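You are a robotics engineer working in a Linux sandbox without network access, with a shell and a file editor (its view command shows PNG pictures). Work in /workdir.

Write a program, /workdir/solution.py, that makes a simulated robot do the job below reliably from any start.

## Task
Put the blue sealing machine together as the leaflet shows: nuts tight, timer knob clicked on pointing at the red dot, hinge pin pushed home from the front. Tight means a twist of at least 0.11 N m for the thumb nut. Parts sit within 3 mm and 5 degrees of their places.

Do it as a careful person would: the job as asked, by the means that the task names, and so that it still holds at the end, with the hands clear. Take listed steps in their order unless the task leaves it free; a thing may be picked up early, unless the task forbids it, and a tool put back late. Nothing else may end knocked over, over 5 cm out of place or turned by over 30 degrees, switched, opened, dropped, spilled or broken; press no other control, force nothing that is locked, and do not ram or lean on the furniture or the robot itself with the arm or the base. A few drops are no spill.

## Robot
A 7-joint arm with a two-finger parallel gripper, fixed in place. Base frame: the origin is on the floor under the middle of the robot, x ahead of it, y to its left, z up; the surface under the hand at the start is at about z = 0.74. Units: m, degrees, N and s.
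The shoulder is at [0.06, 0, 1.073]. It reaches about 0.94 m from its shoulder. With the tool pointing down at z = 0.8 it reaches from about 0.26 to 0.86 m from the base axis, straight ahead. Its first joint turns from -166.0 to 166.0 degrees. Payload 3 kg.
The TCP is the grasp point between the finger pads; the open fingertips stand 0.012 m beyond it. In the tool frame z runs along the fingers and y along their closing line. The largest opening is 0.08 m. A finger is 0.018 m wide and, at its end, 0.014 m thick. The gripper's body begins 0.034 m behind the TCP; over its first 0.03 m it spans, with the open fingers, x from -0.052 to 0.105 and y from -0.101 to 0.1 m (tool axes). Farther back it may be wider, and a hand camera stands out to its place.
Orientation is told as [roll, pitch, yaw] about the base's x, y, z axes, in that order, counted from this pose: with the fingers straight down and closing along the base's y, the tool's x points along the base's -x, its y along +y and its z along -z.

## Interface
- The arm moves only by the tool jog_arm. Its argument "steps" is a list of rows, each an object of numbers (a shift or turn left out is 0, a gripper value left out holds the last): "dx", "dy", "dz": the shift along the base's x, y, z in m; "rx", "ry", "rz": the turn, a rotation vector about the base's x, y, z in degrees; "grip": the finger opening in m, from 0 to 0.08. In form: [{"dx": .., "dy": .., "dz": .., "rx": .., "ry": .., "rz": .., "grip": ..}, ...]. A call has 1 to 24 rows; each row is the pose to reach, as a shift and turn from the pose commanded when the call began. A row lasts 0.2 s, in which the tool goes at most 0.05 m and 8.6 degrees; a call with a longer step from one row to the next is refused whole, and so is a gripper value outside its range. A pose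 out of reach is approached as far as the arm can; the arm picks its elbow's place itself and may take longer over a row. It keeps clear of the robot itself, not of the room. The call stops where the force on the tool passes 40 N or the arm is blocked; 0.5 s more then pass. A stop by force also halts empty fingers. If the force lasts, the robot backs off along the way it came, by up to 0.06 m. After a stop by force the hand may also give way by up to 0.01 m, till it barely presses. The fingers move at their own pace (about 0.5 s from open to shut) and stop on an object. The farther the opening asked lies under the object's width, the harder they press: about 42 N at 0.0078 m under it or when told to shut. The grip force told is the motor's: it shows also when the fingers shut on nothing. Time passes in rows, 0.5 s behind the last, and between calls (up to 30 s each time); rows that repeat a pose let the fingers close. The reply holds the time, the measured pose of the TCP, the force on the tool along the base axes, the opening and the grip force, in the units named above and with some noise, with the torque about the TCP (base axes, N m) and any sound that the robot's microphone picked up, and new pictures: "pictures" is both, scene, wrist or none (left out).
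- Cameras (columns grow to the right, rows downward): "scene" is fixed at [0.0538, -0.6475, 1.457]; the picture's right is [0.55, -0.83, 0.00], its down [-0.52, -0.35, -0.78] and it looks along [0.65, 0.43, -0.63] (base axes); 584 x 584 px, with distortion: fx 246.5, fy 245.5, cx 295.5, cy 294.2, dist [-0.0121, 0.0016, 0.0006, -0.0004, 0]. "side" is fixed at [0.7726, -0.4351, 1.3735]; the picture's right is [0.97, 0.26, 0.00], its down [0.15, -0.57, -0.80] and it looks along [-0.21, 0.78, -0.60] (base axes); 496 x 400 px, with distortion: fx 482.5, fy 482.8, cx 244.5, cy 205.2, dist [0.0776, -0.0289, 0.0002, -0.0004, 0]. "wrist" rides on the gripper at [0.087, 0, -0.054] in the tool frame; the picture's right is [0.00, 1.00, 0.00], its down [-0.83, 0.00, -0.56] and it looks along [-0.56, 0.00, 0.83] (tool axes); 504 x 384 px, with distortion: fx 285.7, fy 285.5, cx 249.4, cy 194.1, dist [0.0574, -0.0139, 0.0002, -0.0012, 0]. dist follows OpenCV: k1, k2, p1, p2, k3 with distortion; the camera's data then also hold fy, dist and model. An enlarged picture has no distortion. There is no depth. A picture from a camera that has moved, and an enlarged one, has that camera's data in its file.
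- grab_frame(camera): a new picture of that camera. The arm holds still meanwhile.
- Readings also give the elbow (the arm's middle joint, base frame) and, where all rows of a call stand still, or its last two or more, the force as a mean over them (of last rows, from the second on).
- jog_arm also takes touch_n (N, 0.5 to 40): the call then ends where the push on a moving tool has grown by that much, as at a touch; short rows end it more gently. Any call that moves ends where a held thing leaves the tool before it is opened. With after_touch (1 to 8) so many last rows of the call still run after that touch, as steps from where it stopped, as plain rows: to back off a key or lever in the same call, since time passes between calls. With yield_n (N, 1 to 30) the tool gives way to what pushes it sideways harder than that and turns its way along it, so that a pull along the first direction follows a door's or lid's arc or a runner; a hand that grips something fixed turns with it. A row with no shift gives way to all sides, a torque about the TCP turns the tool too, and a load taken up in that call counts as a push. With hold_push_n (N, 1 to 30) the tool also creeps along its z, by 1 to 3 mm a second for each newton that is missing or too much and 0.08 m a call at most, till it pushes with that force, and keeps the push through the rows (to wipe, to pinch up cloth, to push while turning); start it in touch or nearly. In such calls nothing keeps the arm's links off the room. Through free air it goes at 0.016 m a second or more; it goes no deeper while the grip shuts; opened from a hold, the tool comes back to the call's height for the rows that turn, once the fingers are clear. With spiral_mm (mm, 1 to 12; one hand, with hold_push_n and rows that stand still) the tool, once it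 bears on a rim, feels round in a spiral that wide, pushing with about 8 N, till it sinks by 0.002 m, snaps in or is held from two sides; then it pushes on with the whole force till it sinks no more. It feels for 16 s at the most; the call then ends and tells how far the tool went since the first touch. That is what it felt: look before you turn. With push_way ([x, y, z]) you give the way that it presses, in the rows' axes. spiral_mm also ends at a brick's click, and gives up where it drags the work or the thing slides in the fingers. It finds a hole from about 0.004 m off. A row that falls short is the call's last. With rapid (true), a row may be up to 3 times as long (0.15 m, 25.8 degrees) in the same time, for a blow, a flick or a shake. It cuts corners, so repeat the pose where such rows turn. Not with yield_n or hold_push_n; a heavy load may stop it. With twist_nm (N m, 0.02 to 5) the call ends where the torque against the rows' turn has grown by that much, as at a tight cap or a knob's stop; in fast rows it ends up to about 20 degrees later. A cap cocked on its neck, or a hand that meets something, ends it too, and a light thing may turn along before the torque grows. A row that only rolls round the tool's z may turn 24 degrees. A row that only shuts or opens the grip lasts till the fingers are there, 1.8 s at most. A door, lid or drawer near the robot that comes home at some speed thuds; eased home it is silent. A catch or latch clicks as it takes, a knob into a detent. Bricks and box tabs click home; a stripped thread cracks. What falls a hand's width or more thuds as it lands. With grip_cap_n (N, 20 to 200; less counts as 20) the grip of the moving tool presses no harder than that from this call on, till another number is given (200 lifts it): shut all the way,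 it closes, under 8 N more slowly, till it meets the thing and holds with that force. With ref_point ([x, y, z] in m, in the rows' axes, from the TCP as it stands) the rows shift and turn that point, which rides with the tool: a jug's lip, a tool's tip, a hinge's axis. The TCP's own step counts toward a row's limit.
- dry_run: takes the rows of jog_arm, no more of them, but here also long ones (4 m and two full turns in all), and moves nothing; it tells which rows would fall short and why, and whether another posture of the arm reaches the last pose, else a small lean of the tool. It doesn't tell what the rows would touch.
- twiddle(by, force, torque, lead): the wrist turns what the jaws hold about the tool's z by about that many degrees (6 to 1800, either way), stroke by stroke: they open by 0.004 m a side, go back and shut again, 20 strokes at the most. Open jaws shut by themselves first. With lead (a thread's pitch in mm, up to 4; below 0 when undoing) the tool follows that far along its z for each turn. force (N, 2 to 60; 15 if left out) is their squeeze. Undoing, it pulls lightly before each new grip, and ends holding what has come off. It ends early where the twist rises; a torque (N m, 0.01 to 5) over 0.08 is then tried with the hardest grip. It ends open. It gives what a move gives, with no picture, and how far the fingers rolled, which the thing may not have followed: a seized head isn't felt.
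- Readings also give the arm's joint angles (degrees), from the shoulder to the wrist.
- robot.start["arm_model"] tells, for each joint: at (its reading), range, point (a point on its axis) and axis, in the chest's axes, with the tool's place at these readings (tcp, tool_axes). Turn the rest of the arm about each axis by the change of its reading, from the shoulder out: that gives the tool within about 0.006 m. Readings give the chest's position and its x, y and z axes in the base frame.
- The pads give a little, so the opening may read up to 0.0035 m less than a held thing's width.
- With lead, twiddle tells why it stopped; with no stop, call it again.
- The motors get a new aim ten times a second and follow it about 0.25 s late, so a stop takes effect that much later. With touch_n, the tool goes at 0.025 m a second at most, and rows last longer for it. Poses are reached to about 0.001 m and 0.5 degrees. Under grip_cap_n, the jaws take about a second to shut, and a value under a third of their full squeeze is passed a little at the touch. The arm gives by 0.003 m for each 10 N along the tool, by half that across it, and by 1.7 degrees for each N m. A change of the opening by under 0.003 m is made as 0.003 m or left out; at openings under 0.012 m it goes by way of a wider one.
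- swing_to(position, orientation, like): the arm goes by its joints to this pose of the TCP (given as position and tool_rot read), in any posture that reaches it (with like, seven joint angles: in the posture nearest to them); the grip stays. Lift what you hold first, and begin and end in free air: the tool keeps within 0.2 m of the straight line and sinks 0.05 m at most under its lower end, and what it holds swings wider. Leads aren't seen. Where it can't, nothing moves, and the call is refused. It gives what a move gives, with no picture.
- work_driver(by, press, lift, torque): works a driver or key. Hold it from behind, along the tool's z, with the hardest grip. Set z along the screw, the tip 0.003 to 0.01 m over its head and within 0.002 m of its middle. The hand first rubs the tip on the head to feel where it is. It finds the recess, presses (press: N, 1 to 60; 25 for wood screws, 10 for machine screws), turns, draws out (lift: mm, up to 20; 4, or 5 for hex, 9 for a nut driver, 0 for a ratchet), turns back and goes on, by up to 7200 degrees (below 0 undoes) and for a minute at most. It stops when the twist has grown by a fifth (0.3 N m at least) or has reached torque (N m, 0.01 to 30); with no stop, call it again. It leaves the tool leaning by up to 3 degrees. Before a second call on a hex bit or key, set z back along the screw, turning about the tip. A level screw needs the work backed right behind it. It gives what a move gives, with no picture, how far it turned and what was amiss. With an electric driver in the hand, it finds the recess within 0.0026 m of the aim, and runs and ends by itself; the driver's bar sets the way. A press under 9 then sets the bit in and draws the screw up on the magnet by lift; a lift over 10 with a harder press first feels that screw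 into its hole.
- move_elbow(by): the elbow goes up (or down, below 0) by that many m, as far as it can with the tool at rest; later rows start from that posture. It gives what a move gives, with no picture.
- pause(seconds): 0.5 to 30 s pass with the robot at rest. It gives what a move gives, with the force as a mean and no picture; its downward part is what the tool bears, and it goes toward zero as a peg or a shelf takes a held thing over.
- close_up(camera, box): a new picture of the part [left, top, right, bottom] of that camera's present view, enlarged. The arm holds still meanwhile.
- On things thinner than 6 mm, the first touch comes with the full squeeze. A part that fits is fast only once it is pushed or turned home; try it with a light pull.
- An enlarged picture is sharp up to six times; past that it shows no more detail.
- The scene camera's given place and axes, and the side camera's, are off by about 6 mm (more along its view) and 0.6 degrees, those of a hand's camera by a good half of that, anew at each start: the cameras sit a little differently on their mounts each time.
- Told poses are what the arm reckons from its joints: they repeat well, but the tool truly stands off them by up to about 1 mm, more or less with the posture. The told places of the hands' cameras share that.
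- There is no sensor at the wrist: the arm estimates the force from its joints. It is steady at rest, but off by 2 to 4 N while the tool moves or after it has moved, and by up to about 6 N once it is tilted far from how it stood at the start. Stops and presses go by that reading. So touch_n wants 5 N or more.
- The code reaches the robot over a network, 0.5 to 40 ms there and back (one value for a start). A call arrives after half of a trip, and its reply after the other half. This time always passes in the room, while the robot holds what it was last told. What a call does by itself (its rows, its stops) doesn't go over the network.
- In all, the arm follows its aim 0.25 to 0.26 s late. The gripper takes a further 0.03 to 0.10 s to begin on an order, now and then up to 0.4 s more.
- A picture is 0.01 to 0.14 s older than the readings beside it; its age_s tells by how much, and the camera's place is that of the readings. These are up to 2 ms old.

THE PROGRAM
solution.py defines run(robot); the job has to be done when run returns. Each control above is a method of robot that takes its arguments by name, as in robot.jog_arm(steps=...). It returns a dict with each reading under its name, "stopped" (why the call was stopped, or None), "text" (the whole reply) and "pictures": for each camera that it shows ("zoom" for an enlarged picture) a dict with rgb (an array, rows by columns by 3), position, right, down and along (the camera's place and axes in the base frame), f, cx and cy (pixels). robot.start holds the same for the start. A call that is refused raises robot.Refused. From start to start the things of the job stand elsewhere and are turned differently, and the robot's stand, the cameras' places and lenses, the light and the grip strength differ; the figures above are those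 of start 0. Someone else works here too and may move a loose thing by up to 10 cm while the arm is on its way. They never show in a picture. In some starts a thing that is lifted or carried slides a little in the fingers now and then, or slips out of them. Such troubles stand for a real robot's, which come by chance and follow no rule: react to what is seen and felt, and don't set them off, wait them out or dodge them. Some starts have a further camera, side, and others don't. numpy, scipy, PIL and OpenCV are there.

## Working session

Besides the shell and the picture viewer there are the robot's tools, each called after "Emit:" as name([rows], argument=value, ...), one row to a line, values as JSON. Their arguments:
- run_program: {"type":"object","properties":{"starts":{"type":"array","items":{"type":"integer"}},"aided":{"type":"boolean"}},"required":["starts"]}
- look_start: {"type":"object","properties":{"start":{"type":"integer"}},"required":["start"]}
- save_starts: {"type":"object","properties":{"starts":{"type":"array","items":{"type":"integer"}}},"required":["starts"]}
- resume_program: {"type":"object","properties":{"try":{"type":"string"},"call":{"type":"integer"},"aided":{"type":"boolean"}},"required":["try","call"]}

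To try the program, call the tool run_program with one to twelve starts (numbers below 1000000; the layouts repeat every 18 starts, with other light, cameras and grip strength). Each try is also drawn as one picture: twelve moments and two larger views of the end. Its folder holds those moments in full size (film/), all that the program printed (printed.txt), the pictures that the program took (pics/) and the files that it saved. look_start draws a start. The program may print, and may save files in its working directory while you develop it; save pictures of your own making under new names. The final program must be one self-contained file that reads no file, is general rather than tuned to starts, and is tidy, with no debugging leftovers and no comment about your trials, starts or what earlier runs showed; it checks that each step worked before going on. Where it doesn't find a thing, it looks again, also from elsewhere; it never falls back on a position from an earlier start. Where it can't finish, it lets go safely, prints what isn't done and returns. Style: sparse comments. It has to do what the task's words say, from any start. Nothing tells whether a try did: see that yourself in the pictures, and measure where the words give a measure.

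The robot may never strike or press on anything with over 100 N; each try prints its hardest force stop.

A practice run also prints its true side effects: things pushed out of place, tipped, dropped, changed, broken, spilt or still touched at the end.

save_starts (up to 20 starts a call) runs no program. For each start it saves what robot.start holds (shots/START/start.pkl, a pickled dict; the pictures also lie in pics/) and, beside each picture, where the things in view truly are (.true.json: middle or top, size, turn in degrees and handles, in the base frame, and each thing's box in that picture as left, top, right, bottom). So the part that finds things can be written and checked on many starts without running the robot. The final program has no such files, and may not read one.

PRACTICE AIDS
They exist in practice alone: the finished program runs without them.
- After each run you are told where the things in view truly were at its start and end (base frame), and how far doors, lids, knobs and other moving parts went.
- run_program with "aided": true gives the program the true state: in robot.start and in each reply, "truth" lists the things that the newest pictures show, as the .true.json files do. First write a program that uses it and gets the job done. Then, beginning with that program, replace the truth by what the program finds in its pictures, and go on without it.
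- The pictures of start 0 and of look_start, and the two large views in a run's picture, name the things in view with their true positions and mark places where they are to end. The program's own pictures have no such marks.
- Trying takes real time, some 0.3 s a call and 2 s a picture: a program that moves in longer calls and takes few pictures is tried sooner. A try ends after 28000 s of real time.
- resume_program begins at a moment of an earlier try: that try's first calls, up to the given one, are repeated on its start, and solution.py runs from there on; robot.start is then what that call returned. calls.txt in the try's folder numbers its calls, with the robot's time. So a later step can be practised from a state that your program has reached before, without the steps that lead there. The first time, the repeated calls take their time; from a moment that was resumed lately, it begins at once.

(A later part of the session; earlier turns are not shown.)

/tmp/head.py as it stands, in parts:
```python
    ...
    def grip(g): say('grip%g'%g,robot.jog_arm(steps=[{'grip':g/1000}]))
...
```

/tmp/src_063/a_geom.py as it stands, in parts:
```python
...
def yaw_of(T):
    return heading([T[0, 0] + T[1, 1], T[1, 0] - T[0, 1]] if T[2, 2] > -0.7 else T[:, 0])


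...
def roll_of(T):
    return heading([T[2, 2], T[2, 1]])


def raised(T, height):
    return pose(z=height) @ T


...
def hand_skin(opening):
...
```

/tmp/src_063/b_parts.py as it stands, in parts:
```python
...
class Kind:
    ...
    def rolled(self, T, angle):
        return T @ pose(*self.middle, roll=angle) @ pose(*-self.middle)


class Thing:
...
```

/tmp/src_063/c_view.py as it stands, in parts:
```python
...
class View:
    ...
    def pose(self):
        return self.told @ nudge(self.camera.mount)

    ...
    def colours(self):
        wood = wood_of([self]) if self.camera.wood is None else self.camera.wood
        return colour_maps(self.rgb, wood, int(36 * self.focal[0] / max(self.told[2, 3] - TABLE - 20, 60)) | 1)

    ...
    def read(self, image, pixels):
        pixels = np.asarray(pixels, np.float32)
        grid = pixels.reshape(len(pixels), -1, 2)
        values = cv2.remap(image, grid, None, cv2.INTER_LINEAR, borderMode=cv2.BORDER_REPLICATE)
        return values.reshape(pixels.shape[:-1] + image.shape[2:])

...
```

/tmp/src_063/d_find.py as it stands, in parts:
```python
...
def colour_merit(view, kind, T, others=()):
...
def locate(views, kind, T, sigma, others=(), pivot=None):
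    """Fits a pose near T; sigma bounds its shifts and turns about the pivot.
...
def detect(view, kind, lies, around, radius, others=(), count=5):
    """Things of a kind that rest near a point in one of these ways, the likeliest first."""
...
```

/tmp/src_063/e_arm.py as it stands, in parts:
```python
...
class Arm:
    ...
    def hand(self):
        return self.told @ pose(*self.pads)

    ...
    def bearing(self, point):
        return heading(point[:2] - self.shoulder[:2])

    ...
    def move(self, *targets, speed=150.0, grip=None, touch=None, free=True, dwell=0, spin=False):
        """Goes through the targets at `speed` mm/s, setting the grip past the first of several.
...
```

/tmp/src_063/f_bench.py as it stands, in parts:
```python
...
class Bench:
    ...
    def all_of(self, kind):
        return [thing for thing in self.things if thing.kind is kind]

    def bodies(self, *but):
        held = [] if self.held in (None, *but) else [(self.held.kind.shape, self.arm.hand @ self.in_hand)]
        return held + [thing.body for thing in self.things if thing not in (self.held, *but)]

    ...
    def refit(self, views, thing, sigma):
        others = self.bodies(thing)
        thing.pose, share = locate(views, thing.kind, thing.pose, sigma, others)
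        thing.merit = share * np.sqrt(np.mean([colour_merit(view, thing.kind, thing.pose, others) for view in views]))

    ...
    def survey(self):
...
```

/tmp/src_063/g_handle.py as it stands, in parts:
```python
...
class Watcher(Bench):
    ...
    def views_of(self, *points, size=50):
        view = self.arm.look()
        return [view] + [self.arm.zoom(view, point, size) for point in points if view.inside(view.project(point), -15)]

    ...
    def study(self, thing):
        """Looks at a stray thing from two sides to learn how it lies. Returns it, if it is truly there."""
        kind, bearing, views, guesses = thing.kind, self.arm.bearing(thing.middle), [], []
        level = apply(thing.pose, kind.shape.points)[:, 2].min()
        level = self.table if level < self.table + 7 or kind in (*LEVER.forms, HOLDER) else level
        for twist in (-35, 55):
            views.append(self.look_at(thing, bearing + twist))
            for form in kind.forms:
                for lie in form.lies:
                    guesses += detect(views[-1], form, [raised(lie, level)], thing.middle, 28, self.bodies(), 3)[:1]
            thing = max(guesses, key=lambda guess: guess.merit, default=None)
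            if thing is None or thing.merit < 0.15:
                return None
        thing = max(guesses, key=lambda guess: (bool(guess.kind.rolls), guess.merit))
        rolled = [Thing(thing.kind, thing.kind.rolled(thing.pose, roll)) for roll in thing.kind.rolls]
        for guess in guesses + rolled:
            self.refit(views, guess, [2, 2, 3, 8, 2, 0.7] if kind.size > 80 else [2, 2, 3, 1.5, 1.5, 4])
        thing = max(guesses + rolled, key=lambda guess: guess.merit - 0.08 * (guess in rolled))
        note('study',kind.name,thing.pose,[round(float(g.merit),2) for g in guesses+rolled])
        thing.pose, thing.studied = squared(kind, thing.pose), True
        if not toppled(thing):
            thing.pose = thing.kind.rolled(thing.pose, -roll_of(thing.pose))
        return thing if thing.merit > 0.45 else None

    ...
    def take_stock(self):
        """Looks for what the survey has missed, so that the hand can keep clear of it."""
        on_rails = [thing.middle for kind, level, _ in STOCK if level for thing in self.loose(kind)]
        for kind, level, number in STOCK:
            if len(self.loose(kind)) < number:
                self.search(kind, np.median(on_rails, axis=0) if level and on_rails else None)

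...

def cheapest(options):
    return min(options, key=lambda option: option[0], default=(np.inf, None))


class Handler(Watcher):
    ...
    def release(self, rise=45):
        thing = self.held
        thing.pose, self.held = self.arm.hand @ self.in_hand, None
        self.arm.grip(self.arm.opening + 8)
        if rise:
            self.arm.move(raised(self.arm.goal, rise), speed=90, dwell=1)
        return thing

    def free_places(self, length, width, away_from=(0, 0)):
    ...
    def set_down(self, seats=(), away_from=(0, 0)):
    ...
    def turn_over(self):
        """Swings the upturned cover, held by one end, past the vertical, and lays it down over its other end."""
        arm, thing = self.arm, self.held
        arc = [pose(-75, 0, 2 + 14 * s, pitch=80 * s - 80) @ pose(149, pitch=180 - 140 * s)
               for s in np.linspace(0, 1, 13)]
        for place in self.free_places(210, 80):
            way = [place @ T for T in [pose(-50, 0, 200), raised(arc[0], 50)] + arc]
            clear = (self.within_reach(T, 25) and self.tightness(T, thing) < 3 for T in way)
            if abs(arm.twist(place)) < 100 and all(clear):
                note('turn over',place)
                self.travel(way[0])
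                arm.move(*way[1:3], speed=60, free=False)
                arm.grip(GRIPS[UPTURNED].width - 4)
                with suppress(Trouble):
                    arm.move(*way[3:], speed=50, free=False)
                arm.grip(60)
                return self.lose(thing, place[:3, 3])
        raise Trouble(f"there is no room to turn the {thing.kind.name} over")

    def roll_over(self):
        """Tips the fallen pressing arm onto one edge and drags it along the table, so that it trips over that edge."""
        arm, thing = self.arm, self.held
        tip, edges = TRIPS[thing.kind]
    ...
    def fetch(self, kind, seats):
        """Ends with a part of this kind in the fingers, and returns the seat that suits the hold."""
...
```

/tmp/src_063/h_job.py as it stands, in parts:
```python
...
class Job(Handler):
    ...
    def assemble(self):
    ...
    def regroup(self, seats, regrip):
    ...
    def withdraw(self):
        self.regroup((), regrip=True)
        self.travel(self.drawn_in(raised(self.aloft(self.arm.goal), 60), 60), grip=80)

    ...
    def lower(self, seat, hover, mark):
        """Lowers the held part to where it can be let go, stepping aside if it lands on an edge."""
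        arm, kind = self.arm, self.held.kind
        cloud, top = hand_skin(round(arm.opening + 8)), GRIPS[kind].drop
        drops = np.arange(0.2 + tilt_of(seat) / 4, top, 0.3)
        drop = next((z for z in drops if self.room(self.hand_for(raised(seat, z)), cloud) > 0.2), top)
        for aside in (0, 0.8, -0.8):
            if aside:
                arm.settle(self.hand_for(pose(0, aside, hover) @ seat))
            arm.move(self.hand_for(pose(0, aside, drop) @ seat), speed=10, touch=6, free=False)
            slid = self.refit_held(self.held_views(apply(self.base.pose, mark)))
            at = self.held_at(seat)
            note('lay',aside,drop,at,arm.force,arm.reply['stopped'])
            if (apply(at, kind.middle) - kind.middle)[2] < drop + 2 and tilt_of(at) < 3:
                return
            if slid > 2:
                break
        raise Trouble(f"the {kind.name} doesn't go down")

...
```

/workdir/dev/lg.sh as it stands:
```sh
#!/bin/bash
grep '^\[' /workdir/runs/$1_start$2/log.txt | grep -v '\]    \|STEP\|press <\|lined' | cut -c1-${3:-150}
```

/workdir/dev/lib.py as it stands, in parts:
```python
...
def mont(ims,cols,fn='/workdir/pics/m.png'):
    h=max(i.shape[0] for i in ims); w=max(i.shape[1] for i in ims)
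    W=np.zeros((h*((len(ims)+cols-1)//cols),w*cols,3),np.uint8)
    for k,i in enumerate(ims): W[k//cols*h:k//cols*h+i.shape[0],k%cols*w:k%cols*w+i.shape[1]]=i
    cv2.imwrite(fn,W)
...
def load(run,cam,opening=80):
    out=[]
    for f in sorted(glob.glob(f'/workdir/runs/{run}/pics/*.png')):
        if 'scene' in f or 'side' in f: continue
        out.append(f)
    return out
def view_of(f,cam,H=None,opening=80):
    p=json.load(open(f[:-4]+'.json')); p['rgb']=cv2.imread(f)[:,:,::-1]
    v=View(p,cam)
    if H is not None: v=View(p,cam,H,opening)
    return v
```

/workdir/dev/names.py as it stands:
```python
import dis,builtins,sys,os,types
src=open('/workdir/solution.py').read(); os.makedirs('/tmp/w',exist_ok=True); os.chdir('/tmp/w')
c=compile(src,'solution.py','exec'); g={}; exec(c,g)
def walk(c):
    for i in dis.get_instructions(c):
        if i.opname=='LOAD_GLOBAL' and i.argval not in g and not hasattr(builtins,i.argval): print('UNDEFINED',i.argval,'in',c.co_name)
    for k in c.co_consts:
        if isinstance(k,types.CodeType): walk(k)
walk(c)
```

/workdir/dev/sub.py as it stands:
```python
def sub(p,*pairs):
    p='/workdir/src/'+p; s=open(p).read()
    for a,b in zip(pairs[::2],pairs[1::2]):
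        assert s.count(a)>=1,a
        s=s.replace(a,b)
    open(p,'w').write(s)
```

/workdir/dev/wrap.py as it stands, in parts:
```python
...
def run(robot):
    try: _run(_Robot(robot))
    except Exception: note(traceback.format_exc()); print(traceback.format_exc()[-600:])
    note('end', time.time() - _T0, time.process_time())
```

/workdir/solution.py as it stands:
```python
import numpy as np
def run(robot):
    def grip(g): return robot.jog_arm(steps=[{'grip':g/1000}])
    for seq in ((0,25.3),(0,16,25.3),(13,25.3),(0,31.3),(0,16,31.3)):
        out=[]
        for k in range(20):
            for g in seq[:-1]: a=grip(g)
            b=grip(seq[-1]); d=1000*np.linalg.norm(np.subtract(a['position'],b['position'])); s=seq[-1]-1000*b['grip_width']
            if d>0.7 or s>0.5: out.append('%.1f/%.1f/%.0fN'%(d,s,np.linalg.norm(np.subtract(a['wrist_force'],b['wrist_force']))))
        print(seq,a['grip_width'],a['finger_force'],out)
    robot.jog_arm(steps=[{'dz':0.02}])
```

```bash
cd /workdir && python - <<'E'
exec(open('dev/sub.py').read())
sub('g_handle.py','''        thing = self.held
        thing.pose, self.held = self.arm.hand @ self.in_hand, None
        self.arm.grip(self.arm.opening + 8)
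        if rise:
            self.arm.move(raised(self.arm.goal, rise), speed=90, dwell=1)
        return thing
''','''        arm, thing = self.arm, self.held
        place, shut = arm.goal, arm.opening
        thing.pose, self.held = arm.hand @ self.in_hand, None
        for retries in (3, 2, 1, 0):
            arm.grip(shut + parting(thing))
            if rise:
                arm.move(raised(arm.goal, rise), speed=90, dwell=1)
            if not retries or thing.kind is not COVER or not self.came_up(thing):
                return thing
            arm.grip(shut - 2)
            arm.move(place, speed=20, touch=6, free=False)

    def came_up(self, thing):
        """Whether a part that has been let go shows at the fingers rather than where it was put."""
        views = self.views_of()
        here, there = (locate(views, thing.kind, T, [1.5, 6, 1.5, 3, 1, 1], self.bodies(thing))[1]
                       for T in (self.arm.hand @ self.in_hand, thing.pose))
        note('came up',here,there)
        return here > max(0.45, there)
''','''def cheapest(options):''','''def parting(thing):
    """How much the fingers open to let go. The cover's thin wall may catch on a pad, and is pulled free so."""
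    return 16 if thing.kind is COVER else 8


def cheapest(options):''')
sub('h_job.py','hand_skin(round(arm.opening + 8))','hand_skin(round(arm.opening + parting(self.held)))')
E
cat > /tmp/t5.py <<'E'
exec(open('/workdir/dev/lib.py').read())
def note(*a): print(*a)
R='/workdir/runs/063_start302'
fs=sorted(glob.glob(R+'/pics/*_wrist.png'),key=lambda p:int(p.split('/')[-1].split('_')[0]))
class Rb: start=pickle.load(open('/workdir/runs/061_start101/replies.pkl','rb'))
j=Job(Rb); cam=j.arm.camera; H=j.arm.from_lens
al=sorted(glob.glob(R+'/pics/*_wrist.png')+glob.glob(R+'/pics/*_zoom.png'),key=lambda p:int(p.split('/')[-1].split('_')[0]))[1:]
it=iter(al)
nxt=lambda *a:view_of(next(it),cam,H@pose(*j.arm.pads))
j.lookout=nxt; j.arm.look=nxt; j.arm.zoom=nxt; j.travel=lambda *a,**k:None
j.survey()
for k,z in ((BAR,0),(WIRE,5)):
    t=j.all_of(k)[0]; t.pose=j.base.pose@pose(z=z); t.fitted=True
j.things.remove(j.all_of(COVER)[0])
def V(n): return view_of(R+'/pics/%03d_wrist.png'%n,cam,H@pose(*j.arm.pads))
def P(T): T=inv(j.base.pose)@T; return '%s r%.0f y%.0f'%(T[:3,3],roll_of(T),yaw_of(T))
E
cat > /tmp/t6.py <<'E'
exec(open('/tmp/t5.py').read())
ims=[]
for n in (127,129,132,136,140,144):
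    view=V(n); eye=view.pose
    ahead = eye[:3, 3] + eye[:3, 2] * (j.table - eye[2, 3]) / eye[2, 2]
    for form in COVER.forms:
        f=detect(view,form,[raised(form.lies[0],j.table+BED+2)],ahead,eye[2,3]-j.table,j.bodies(),4)
        print(n,form is COVER,[(P(t.pose),round(float(t.merit),2),round(float(colour_merit(view,form,t.pose,j.bodies())),2)) for t in f[:2]])
    if n<137: ims+=[view.rgb[:,:,::-1],np.uint8(255*np.dstack([view.colours['tan']]*3))]
mont([cv2.resize(i,(378,288)) for i in ims],4)
E
python /tmp/t6.py | tail -14
```

```text
wall 1493 [0. 1.] 596.0
wall 184 [ 0.6 -0.8] 980.0487198868077
127 True [('[-74.33 -32.94   2.47] r0 y-169', 0.11, 0.23), ('[-38.72 -28.13   1.49] r0 y180', 0.11, 0.26)]
127 False [('[ -0.89 -23.68   2.16] r0 y-163', 0.09, 0.19), ('[-73.72 -55.3    1.67] r0 y-157', 0.08, 0.15)]
129 True [('[  0.18 -28.76   2.05] r0 y179', 0.22, 0.27), ('[-46.91 -26.18   1.95] r0 y-170', 0.12, 0.37)]
129 False [('[  0.18 -23.8    2.4 ] r0 y180', 0.22, 0.23), ('[-74.29 -23.67   2.26] r0 y180', 0.18, 0.25)]
132 True [('[  0.31 -24.04   1.59] r0 y180', 0.37, 0.64), ('[-51.86 -32.97   1.91] r0 y-169', 0.12, 0.19)]
132 False [('[ -0.2  -20.31   1.46] r0 y180', 0.19, 0.18)]
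136 True [('[-43.97 -25.45   2.12] r0 y-170', 0.08, 0.2), ('[-71.52 -63.81   1.97] r0 y-133', 0.01, 0.37)]
136 False [('[-94.09 -46.9    1.94] r0 y-164', 0.08, 0.32), ('[-16.89 -24.06   2.21] r0 y180', 0.07, 0.23)]
140 True [('[  0.09 -28.46   1.17] r0 y-180', 0.18, 0.53), ('[ 38.26 -28.07   1.83] r0 y174', 0.1, 0.22)]
140 False [('[  1.96 -22.11   0.64] r0 y180', 0.14, 0.25)]
144 True [('[  0.63 -30.82   1.7 ] r0 y-180', 0.28, 0.89), ('[ 47.2  -29.24   1.14] r0 y-172', 0.1, 0.27)]
144 False [('[ -0.9  -27.77   2.74] r0 y180', 0.29, 0.71), ('[ 48.58 -27.19   2.65] r0 y-177', 0.12, 0.15)]
```

View /workdir/pics/m.png

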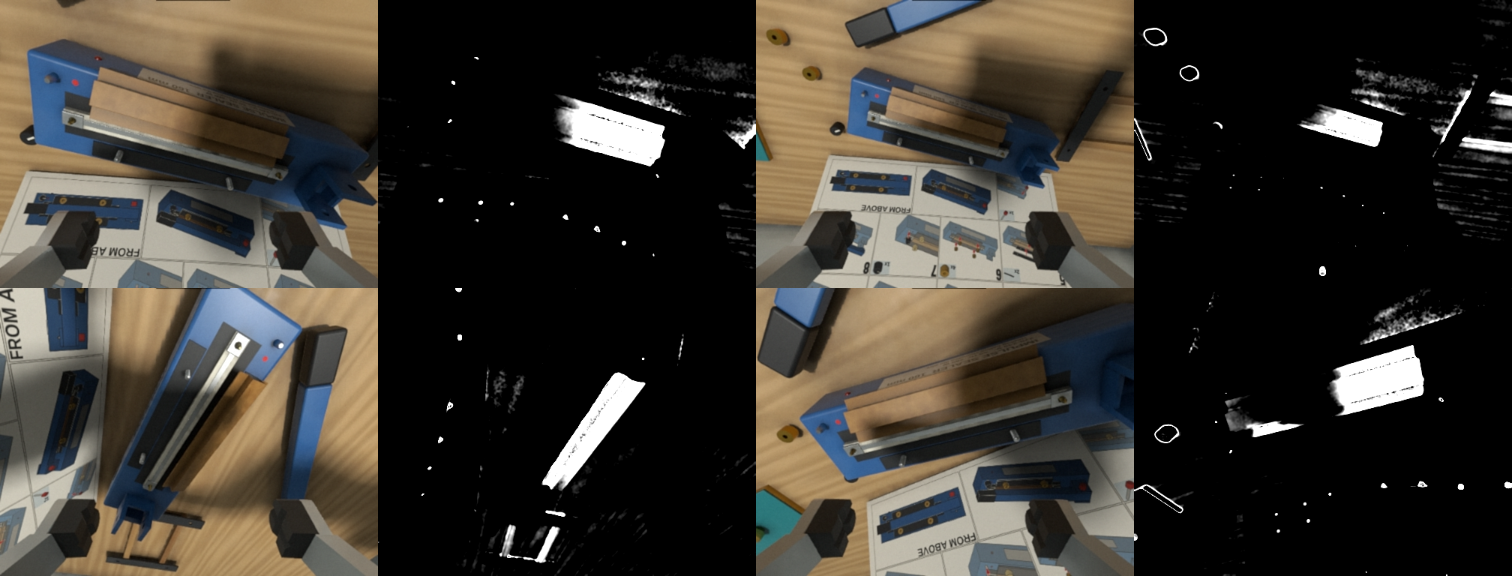

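```bash
cd /workdir && grep -n "def parting" -A3 src/g_handle.py && cat > /tmp/t6.py <<'E'
exec(open('/tmp/t5.py').read())
for first,ns in ((132,(136,132)),(132,(136,127)),(132,(136,127,132)),(144,(148,127,144))):
    view=V(first); eye=view.pose
    ahead = eye[:3, 3] + eye[:3, 2] * (j.table - eye[2, 3]) / eye[2, 2]
    c=detect(view,COVER,[raised(COVER.lies[0],j.table+BED+2)],ahead,eye[2,3]-j.table,j.bodies(),4)[0]
    views=[V(n) for n in ns]; print(ns)
    for roll in (0,-20,20,-35,35):
        g=Thing(COVER,COVER.rolled(c.pose,roll)); j.refit(views,g,[2,2,3,8,2,.7]); m=g.merit; j.refit(views,g,[2,2,3,8,2,.7])
        print('  ',roll,P(g.pose),'%.2f %.2f'%(m,g.merit),np.array([colour_merit(v,COVER,g.pose,j.bodies()) for v in views]))
E
python /tmp/t6.py | tail -24
```

```text
178:def parting(thing):
179-    """How much the fingers open to let go. The cover's thin wall may catch on a pad, and is pulled free so."""
180-    return 16 if thing.kind is COVER else 8
181-
(136, 132)
   0 [  0.33 -28.2    5.96] r-22 y180 0.21 0.61 [0.29 0.79]
   -20 [  0.3  -28.37   6.42] r-24 y180 0.65 0.62 [0.29 0.78]
   20 [  0.05 -21.12   7.21] r10 y180 0.28 0.29 [0.1  0.62]
   -35 [ -3.23 -22.86  -3.26] r-28 y180 0.11 0.24 [0.31 0.  ]
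   35 [ -0.53 -26.    -2.15] r40 y180 0.24 0.28 [0.17 0.9 ]
(136, 127)
   0 [  0.33 -28.55   6.48] r-24 y180 0.16 0.47 [0.28 0.27]
   -20 [  0.31 -28.6    6.57] r-24 y180 0.47 0.47 [0.28 0.27]
   20 [  0.26 -27.97  -0.23] r3 y180 0.14 0.15 [0.24 0.23]
   -35 [  0.34 -28.59   6.54] r-24 y-180 0.30 0.47 [0.28 0.27]
   35 [  0.47 -28.39  -0.01] r7 y180 0.14 0.13 [0.23 0.22]
(136, 127, 132)
   0 [  2.16 -26.33   0.11] r-20 y180 0.13 0.17 [0.3  0.26 0.61]
   -20 [  0.33 -28.51   6.41] r-24 y180 0.54 0.54 [0.28 0.27 0.77]
   20 [  2.16 -26.32  -1.12] r-10 y180 0.20 0.07 [0.25 0.23 0.54]
   -35 [  0.33 -28.49   6.39] r-24 y180 0.29 0.54 [0.28 0.27 0.77]
   35 [  0.98 -27.55  -1.11] r2 y-180 0.22 0.19 [0.24 0.22 0.58]
(148, 127, 144)
   0 [  0.61 -28.27   5.65] r-23 y180 0.28 0.50 [1.   0.27 0.96]
   -20 [  0.61 -28.25   5.68] r-23 y180 0.49 0.51 [1.   0.27 0.96]
   20 [  0.61 -28.27   5.64] r-23 y180 0.24 0.50 [1.   0.27 0.96]
   -35 [  0.6  -28.25   5.69] r-23 y180 0.50 0.49 [0.83 0.27 0.96]
   35 [  1.19 -35.84   4.23] r58 y180 0.22 0.21 [0.43 0.19 0.8 ]
```

```bash
cd /workdir && python - <<'E'
exec(open('dev/sub.py').read())
sub('g_handle.py','''        kind, bearing, views, guesses = thing.kind, self.arm.bearing(thing.middle), [], []
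''','''        kind, bearing, views = thing.kind, self.arm.bearing(thing.middle), []
        guesses = [copy(thing)] if kind.size > 80 else []
''')
E
cut -c1-170 dev/wrap.py; cat dev/mk.sh; python - <<'E'
import pickle,numpy as np
s=pickle.load(open('/workdir/runs/061_start101/replies.pkl','rb'))
m={k:np.round(np.array(v,float),5).tolist() for k,v in s['arm_model'].items() if k in('point','axis','tcp')}
open('/tmp/exp4.py','w').write('''def run(robot):
    r=robot.jog_arm(steps=[{'dz':0.0}],pictures='both'); r['arm_model']=%r
    robot.start=r
    j=Job(robot); j.survey()
    j.things=[t for t in j.things if t.kind not in (BAR,WIRE,COVER)]
    for k,z in ((BAR,0),(WIRE,5)):
        t=Thing(k,j.base.pose@pose(z=z)); t.fitted=True; j.things.append(t)
    j.last_seen[COVER.name]=j.base.middle
    j.steps=j.steps[2:3]
    try: j.assemble()
    except Trouble as t: print('gave up',t)
    j.withdraw()
'''%m)
E
dev/mk.sh /tmp/exp4.py
```

```text
# ======== dev wrapper
import time, pickle, traceback, os
np.set_printoptions(precision=2, suppress=True, linewidth=200)
_LOG = open('log.txt', 'w'); _N = [0, 0.0]; _FITS = []; _T0 = time.time(); _TRUTH = {}; _SKIP = [0]
def _fmt(a):
    if isinstance(a, np.ndarray) and a.shape == (4, 4):
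        return '<%.1f %.1f %.1f|r%.1f p%.1f y%.1f>' % (*a[:3, 3], *Rotation.from_matrix(a[:3, :3]).as_euler('xyz', degrees=True))
    return '%.2f' % a if isinstance(a, (float, np.floating)) else str(a)
def note(*a):
    print(f'[{_N[0]} t{_N[1]:.0f}]', *map(_fmt, a), file=_LOG, flush=True)
class _Robot:
    def __init__(s, r): s._r = r; s.start = r.start; s.Refused = r.Refused; s._f = open('replies.txt', 'w'); s._p = open('replies.pkl', 'wb'); pickle.dump(r.start, s._p)
    def __getattr__(s, n):
        def call(**k):
            _N[0] += 1; r = getattr(s._r, n)(**k); _N[1] = r.get('t', _N[1])
            pickle.dump((n, k, {**r, 'pictures': {c: {a: b for a, b in p.items() if a != 'rgb'} for c, p in r.get('pictures', {}).items()}}), s._p); s._p.flush()
            if n not in ('close_up', 'grab_frame'):
                print(_N[0], n, {a: b for a, b in k.items() if a != 'steps'}, len(k.get('steps', [])), ' | '.join(l for l in r['text'].split('\n') if not l.startswith(('c
            return r
        return call
def shot(name, views, items):
    ims = []
    for v in views:
        im = (255 * (v.rgb[:, :, ::-1] / 255.) ** 0.7).astype(np.uint8).copy()
        for it in items:
            for p in v.edges_of(*it)[1]: im[int(round(p[1])), int(round(p[0]))] = (0, 255, 0); im[int(round(p[1])), int(round(p[0])) + 1] = (0, 255, 0)
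        cv2.putText(im, f'{_N[0]} {name}', (4, 14), 0, .5, (255, 255, 255)); ims.append(cv2.resize(im, (504, 384)))
    cv2.imwrite(f'v{_N[0]:04d}_{name.split()[0]}.jpg', np.hstack(ims), [1, 88])
_locate = locate
def locate(views, kind, T, sigma, others=(), pivot=None):
    import sys
    R, share = _locate(views, kind, T, sigma, others, pivot)
    who = sys._getframe(1).f_code.co_name
    if who not in ('detect', '<listcomp>', 'calibrate'):
        note('  ', who, kind.name.split()[-1], R, 'moved', inv(T) @ R, share)
        shot(f'{kind.name.split()[-1]} {share:.2f}', views, [(kind.shape, R, others)])
    return R, share
class _P(pickle.Pickler):
    def persistent_id(s, o):
        if isinstance(o, Kind): return 'K' + o.name
        if isinstance(o, _Robot): return 'R'
        if isinstance(o, type) and globals().get(o.__name__) is o and o.__name__ in ('Job', 'Arm', 'Thing', 'Camera'): return 'C' + o.__name__
def checkpoint(job):
    import gzip
    steps = job.steps; job.steps = len(steps) + _SKIP[0]
    with gzip.open(f'ck{_N[0]:04d}.gz', 'wb') as f: _P(f).dump(job)
    job.steps = steps
def restore(data, robot):
    import gzip, io
    class U(pickle.Unpickler):
        def persistent_load(s, i):
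            return robot if i == 'R' else globals()[i[1:]] if i[0] == 'C' else next(k for k in globals().values() if isinstance(k, Kind) and k.name == i[1:])
    old = U(io.BytesIO(gzip.decompress(data))).load()
    init = Arm.__init__; Arm.__init__ = lambda s, r: None; job = Job(robot); Arm.__init__ = init
    steps = job.steps[-old.steps:]; job.__dict__.update(old.__dict__); job.steps = steps
    return job
_run = run
def run(robot):
    try: _run(_Robot(robot))
    except Exception: note(traceback.format_exc()); print(traceback.format_exc()[-600:])
    note('end', time.time() - _T0, time.process_time())
#!/bin/bash
cd /workdir; cat src/*.py $1 dev/wrap.py > solution.py; python dev/names.py
```

Emit:
resume_program(try="063_start302", call=107)

```text
start 302: the program ran to its end; ended at 293 s after 89 calls; force stops 0; side effects: none; picture: runs/071_start302/film.png
truly, at the start (base frame, m): sealer base middle [0.778, 0.097, 0.788], turned -102.0 degrees; insulating bar middle [0.756, 0.437, 0.754], turned -1.0 degrees; heating wire middle [0.754, 0.346, 0.753], turned -1.0 degrees; wire cover middle [0.755, 0.391, 0.756], turned -1.0 degrees; clamp plate middle [0.757, 0.48, 0.753], turned -1.0 degrees; clamp plate middle [0.753, 0.305, 0.753], turned -1.0 degrees; pressing arm middle [0.603, 0.093, 0.755], turned -66.0 degrees; hinge pin middle [0.68, -0.217, 0.767], turned -88.0 degrees; thumb nut middle [0.625, -0.098, 0.747], turned 63.0 degrees; thumb nut middle [0.572, -0.129, 0.747], turned 108.0 degrees; thumb nut middle [0.682, -0.144, 0.747], turned 105.0 degrees; thumb nut middle [0.724, -0.113, 0.747], turned 126.0 degrees; timer knob middle [0.813, -0.093, 0.748], turned -65.0 degrees
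truly, at the end (base frame, m): sealer base middle [0.778, 0.097, 0.788], turned -102.0 degrees; insulating bar middle [0.773, 0.077, 0.8], turned 78.0 degrees; heating wire middle [0.773, 0.077, 0.804], turned 78.0 degrees; wire cover middle [0.773, 0.078, 0.802], turned -102.0 degrees; clamp plate middle [0.757, 0.48, 0.753], turned -1.0 degrees; clamp plate middle [0.753, 0.305, 0.753], turned -1.0 degrees; pressing arm middle [0.603, 0.093, 0.755], turned -66.0 degrees; hinge pin middle [0.68, -0.217, 0.767], turned -88.0 degrees; thumb nut middle [0.625, -0.098, 0.747], turned 63.0 degrees; thumb nut middle [0.572, -0.129, 0.747], turned 108.0 degrees; thumb nut middle [0.682, -0.144, 0.747], turned 105.0 degrees; thumb nut middle [0.724, -0.113, 0.747], turned 126.0 degrees; timer knob middle [0.813, -0.093, 0.748], turned -65.0 degrees; sealer leaflet middle [0.968, 0.092, 0.873], turned -90.0 degrees; pin block middle [0.68, -0.217, 0.761], turned -88.0 degrees; parts rest middle [0.755, 0.392, 0.746], turned -91.0 degrees
```

```bash
cd /workdir && dev/lg.sh 071 302 170 | grep -v "wall" | head -40
```

```text
[27 t181] calib [ 0.35  1.25  2.68  0.1   0.14 -0.19] [ 0.9  -0.18 -0.29] [0.73, 0.42, 0.66, 0.66, 0.71, 0.73, 0.6] <774.7 76.0 799.2|r0.0 p0.0 y-101.6>
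[33 t214] candidate wire cover <727.8 86.5 752.5|r-0.0 p0.0 y78.4> 0.47
[38 t227] study wire cover <731.8 86.1 759.2|r13.3 p-0.2 y78.3> [0.05, 0.0, 0.0]
[38 t227] candidate wire cover <750.4 80.3 800.7|r0.0 p-0.0 y78.1> 0.30
[42 t236] study wire cover <746.6 81.2 805.5|r-23.2 p-0.2 y78.4> [0.35, 0.03, 0.05, 0.75, 0.18, 0.27, 0.21]
[44 t242] confirm wire cover <746.7 81.2 805.7|r-23.2 p-0.2 y78.5> 0.45
[51 t251] take wire cover hold <0.0 -1.3 6.9|r5.2 p0.0 y0.0> 0 err <-0.0 -3.0 4.8|r0.0 p-0.1 y0.0> 28.20 36.30 slack 167.61
[51 t251] set down <650.6 200.2 753.9|r5.2 p-0.1 y108.7> <650.0 200.0 741.8|r0.0 p0.0 y108.7>
[57 t259] came up 0.33 0.79
[60 t268] confirm wire cover <645.0 198.2 741.1|r-0.0 p0.0 y108.5> 0.81 <644.8 198.5 741.5|r-0.0 p0.0 y108.5> 0.80
[66 t273] take wire cover hold <6.0 -0.0 12.8|r0.0 p0.0 y180.0> 0 err <-0.5 0.0 0.3|r-0.1 p0.0 y0.1> 17.30 36.10 slack 178.50
[82 t287] lay 0 0.20 <-0.5 -0.3 0.6|r0.1 p-0.1 y0.0> [0.4 0.9 1.7] None
[85 t290] came up 0.02 0.90
[87 t290] INSPECT wire cover <-0.4 -0.2 0.4|r0.1 p-0.1 y0.0> 0.98
[89 t293] end 205.91 43.79
```

```bash
cd /workdir && cat > /tmp/exp5.py <<'E'
def run(robot):
    j=Job(robot); j.survey(); j.take_stock()
    j.steps=j.steps[2:3]
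    for _ in range(12):
        try: j.fetch(COVER, j.steps[0][2]); j.set_down(j.steps[0][2])
        except Trouble as t: note('TROUBLE',t); j.regroup((),False)
    j.withdraw()
E
dev/mk.sh /tmp/exp5.py
```

```text
(no output)
```

Emit:
run_program(starts=[302,310,109])

```text
start 302: the program ran to its end; ended at 282 s after 196 calls; force stops 0; side effects: none; picture: runs/072_start302/film.png
truly, at the start (base frame, m): sealer base middle [0.778, 0.097, 0.788], turned -102.0 degrees; insulating bar middle [0.756, 0.437, 0.754], turned -1.0 degrees; heating wire middle [0.754, 0.346, 0.753], turned -1.0 degrees; wire cover middle [0.755, 0.391, 0.756], turned -1.0 degrees; clamp plate middle [0.757, 0.48, 0.753], turned -1.0 degrees; clamp plate middle [0.753, 0.305, 0.753], turned -1.0 degrees; pressing arm middle [0.603, 0.093, 0.755], turned -66.0 degrees; hinge pin middle [0.68, -0.217, 0.767], turned -88.0 degrees; thumb nut middle [0.625, -0.098, 0.747], turned 63.0 degrees; thumb nut middle [0.572, -0.129, 0.747], turned 108.0 degrees; thumb nut middle [0.682, -0.144, 0.747], turned 105.0 degrees; thumb nut middle [0.724, -0.113, 0.747], turned 126.0 degrees; timer knob middle [0.813, -0.093, 0.748], turned -65.0 degrees
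truly, at the end (base frame, m): sealer base middle [0.778, 0.097, 0.788], turned -102.0 degrees; insulating bar middle [0.756, 0.437, 0.754], turned -1.0 degrees; heating wire middle [0.754, 0.346, 0.753], turned -1.0 degrees; wire cover middle [0.598, 0.402, 0.744], turned 82.0 degrees; clamp plate middle [0.757, 0.48, 0.753], turned -1.0 degrees; clamp plate middle [0.753, 0.305, 0.753], turned -1.0 degrees; pressing arm middle [0.603, 0.093, 0.755], turned -66.0 degrees; hinge pin middle [0.68, -0.217, 0.767], turned -88.0 degrees; thumb nut middle [0.625, -0.098, 0.747], turned 63.0 degrees; thumb nut middle [0.572, -0.129, 0.747], turned 108.0 degrees; thumb nut middle [0.682, -0.144, 0.747], turned 105.0 degrees; thumb nut middle [0.724, -0.113, 0.747], turned 126.0 degrees; timer knob middle [0.813, -0.093, 0.748], turned -65.0 degrees; parts rest middle [0.755, 0.392, 0.746], turned -91.0 degrees

start 310: the program ran to its end; ended at 275 s after 196 calls; force stops 0; side effects: none; picture: runs/072_start310/film.png
truly, at the start (base frame, m): sealer base middle [0.709, 0.1, 0.788], turned -91.0 degrees; insulating bar middle [0.667, 0.455, 0.754], turned 16.0 degrees; heating wire middle [0.692, 0.368, 0.753], turned 16.0 degrees; wire cover middle [0.679, 0.411, 0.756], turned 16.0 degrees; clamp plate middle [0.656, 0.497, 0.753], turned 16.0 degrees; clamp plate middle [0.703, 0.328, 0.753], turned 16.0 degrees; pressing arm middle [0.513, 0.088, 0.755], turned -131.0 degrees; hinge pin middle [0.593, -0.178, 0.767], turned -69.0 degrees; thumb nut middle [0.628, -0.109, 0.747], turned 96.0 degrees; thumb nut middle [0.575, -0.119, 0.747], turned 93.0 degrees; thumb nut middle [0.866, -0.073, 0.747], turned 99.0 degrees; thumb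 nut middle [0.756, -0.139, 0.747], turned 92.0 degrees; timer knob middle [0.907, -0.072, 0.748], turned -72.0 degrees; pin block middle [0.594, -0.179, 0.761], turned -69.0 degrees
truly, at the end (base frame, m): sealer base middle [0.709, 0.1, 0.788], turned -91.0 degrees; insulating bar middle [0.667, 0.455, 0.754], turned 16.0 degrees; heating wire middle [0.692, 0.368, 0.753], turned 16.0 degrees; wire cover middle [0.523, 0.352, 0.744], turned 127.0 degrees; clamp plate middle [0.656, 0.497, 0.753], turned 16.0 degrees; clamp plate middle [0.703, 0.328, 0.753], turned 16.0 degrees; pressing arm middle [0.513, 0.088, 0.755], turned -131.0 degrees; hinge pin middle [0.593, -0.178, 0.767], turned -69.0 degrees; thumb nut middle [0.628, -0.109, 0.747], turned 96.0 degrees; thumb nut middle [0.575, -0.119, 0.747], turned 93.0 degrees; thumb nut middle [0.866, -0.073, 0.747], turned 99.0 degrees; thumb nut middle [0.756, -0.139, 0.747], turned 92.0 degrees; timer knob middle [0.907, -0.072, 0.748], turned -72.0 degrees; parts rest middle [0.679, 0.412, 0.746], turned -74.0 degrees

start 109: the program ran to its end; ended at 239 s after 181 calls; force stops 0; side effects: none; picture: runs/072_start109/film.png
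truly, at the start (base frame, m): sealer base middle [0.793, 0.1, 0.788], turned -88.0 degrees; insulating bar middle [0.721, 0.46, 0.754], turned -7.0 degrees; heating wire middle [0.71, 0.369, 0.753], turned -7.0 degrees; wire cover middle [0.715, 0.414, 0.756], turned -7.0 degrees; clamp plate middle [0.726, 0.502, 0.753], turned -7.0 degrees; clamp plate middle [0.705, 0.328, 0.753], turned -7.0 degrees; pressing arm middle [0.57, 0.099, 0.755], turned -131.0 degrees; hinge pin middle [0.582, -0.143, 0.767], turned -75.0 degrees; thumb nut middle [0.598, -0.064, 0.747], turned -91.0 degrees; thumb nut middle [0.646, -0.158, 0.747], turned 78.0 degrees; thumb nut middle [0.654, -0.099, 0.747], turned 115.0 degrees; thumb nut middle [0.709, -0.069, 0.747], turned 89.0 degrees; timer knob middle [0.784, -0.103, 0.748], turned -63.0 degrees; tartlet insert middle [0.575, -0.316, 0.751], turned -91.0 degrees; pin block middle [0.582, -0.143, 0.761], turned -75.0 degrees; short divider middle [0.65, -0.316, 0.759], turned -90.0 degrees
truly, at the end (base frame, m): sealer base middle [0.793, 0.1, 0.788], turned -88.0 degrees; insulating bar middle [0.721, 0.46, 0.754], turned -7.0 degrees; heating wire middle [0.71, 0.369, 0.753], turned -7.0 degrees; wire cover middle [0.555, 0.426, 0.744], turned 86.0 degrees; clamp plate middle [0.726, 0.502, 0.753], turned -7.0 degrees; clamp plate middle [0.705, 0.328, 0.753], turned -7.0 degrees; pressing arm middle [0.57, 0.099, 0.755], turned -131.0 degrees; hinge pin middle [0.582, -0.143, 0.767], turned -75.0 degrees; thumb nut middle [0.598, -0.064, 0.747], turned -91.0 degrees; thumb nut middle [0.646, -0.158, 0.747], turned 78.0 degrees; thumb nut middle [0.654, -0.099, 0.747], turned 115.0 degrees; thumb nut middle [0.709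, -0.069, 0.747], turned 89.0 degrees; timer knob middle [0.784, -0.103, 0.748], turned -63.0 degrees; parts rest middle [0.715, 0.415, 0.746], turned -97.0 degrees
```

```bash
cd /workdir && for s in 302 310 109; do echo == $s; dev/lg.sh 072 $s 150 | grep -E "came up|TROUBLE|study|turn over" | sed 's/ t[0-9]*\] came up//' | tr '\n' ' '; echo; done
```

```text
== 302
[38 t100] study timer knob <814.1 -94.9 740.8|r0.3 p-0.2 y-65.2> [0.75, 0.36, 0.21, 0.76, 0.35, 0.12, 0.35] [51 0.13 0.89 [64 0.09 0.93 [77 0.21 0.85 [90 0.15 0.86 [103 0.21 0.90 [116 0.20 0.78 [129 0.07 0.87 [142 0.12 0.89 [155 0.18 0.89 [168 0.15 0.91 [181 0.24 0.76 [194 0.19 0.81 
== 310
[33 t81] study timer knob <908.0 -74.5 741.1|r-0.3 p0.0 y-72.1> [0.76, 0.28, 0.21, 0.75, 0.28, 0.2, 0.31] [47 0.02 0.88 [61 0.29 0.93 [74 0.01 0.93 [87 0.29 0.85 [100 0.34 0.71 [113 0.29 0.86 [127 0.30 0.77 [140 0.08 0.83 [153 0.33 0.87 [167 0.30 0.91 [180 0.29 0.78 [194 0.02 0.86 
== 109
[36 0.02 0.73 [49 0.10 0.85 [62 0.02 0.95 [75 0.16 0.68 [88 0.07 0.76 [101 0.01 0.85 [114 0.07 0.93 [127 0.05 0.93 [140 0.05 0.78 [153 0.00 0.68 [166 0.01 0.73 [179 0.02 0.88 
```

```bash
cd /workdir && cat > /tmp/t6.py <<'E'
for run,a,b in (('302',110,115),('310',131,137)):
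    exec(open('/tmp/t5.py').read().replace('start302','start'+run).replace('print(*a)','pass'))
    def note(*a): print(*a)
    va,vb=V(a),view_of(R+'/pics/%03d_wrist.png'%b,cam,H@pose(*j.arm.pads),25)
    t=Thing(COVER,raised(j.base.pose,.5)); j.things.append(t); j.in_hand=inv(va.hand)@t.pose
    j.arm.told=vb.hand@pose(*-j.arm.pads); j.arm.look=lambda:vb
    print(j.came_up(t))
E
python /tmp/t6.py; dev/mk.sh
```

```text
came up 0.9666352768495892 0.24200892876400343
True
came up 0.9108642390446586 0.2733190272332341
True
```

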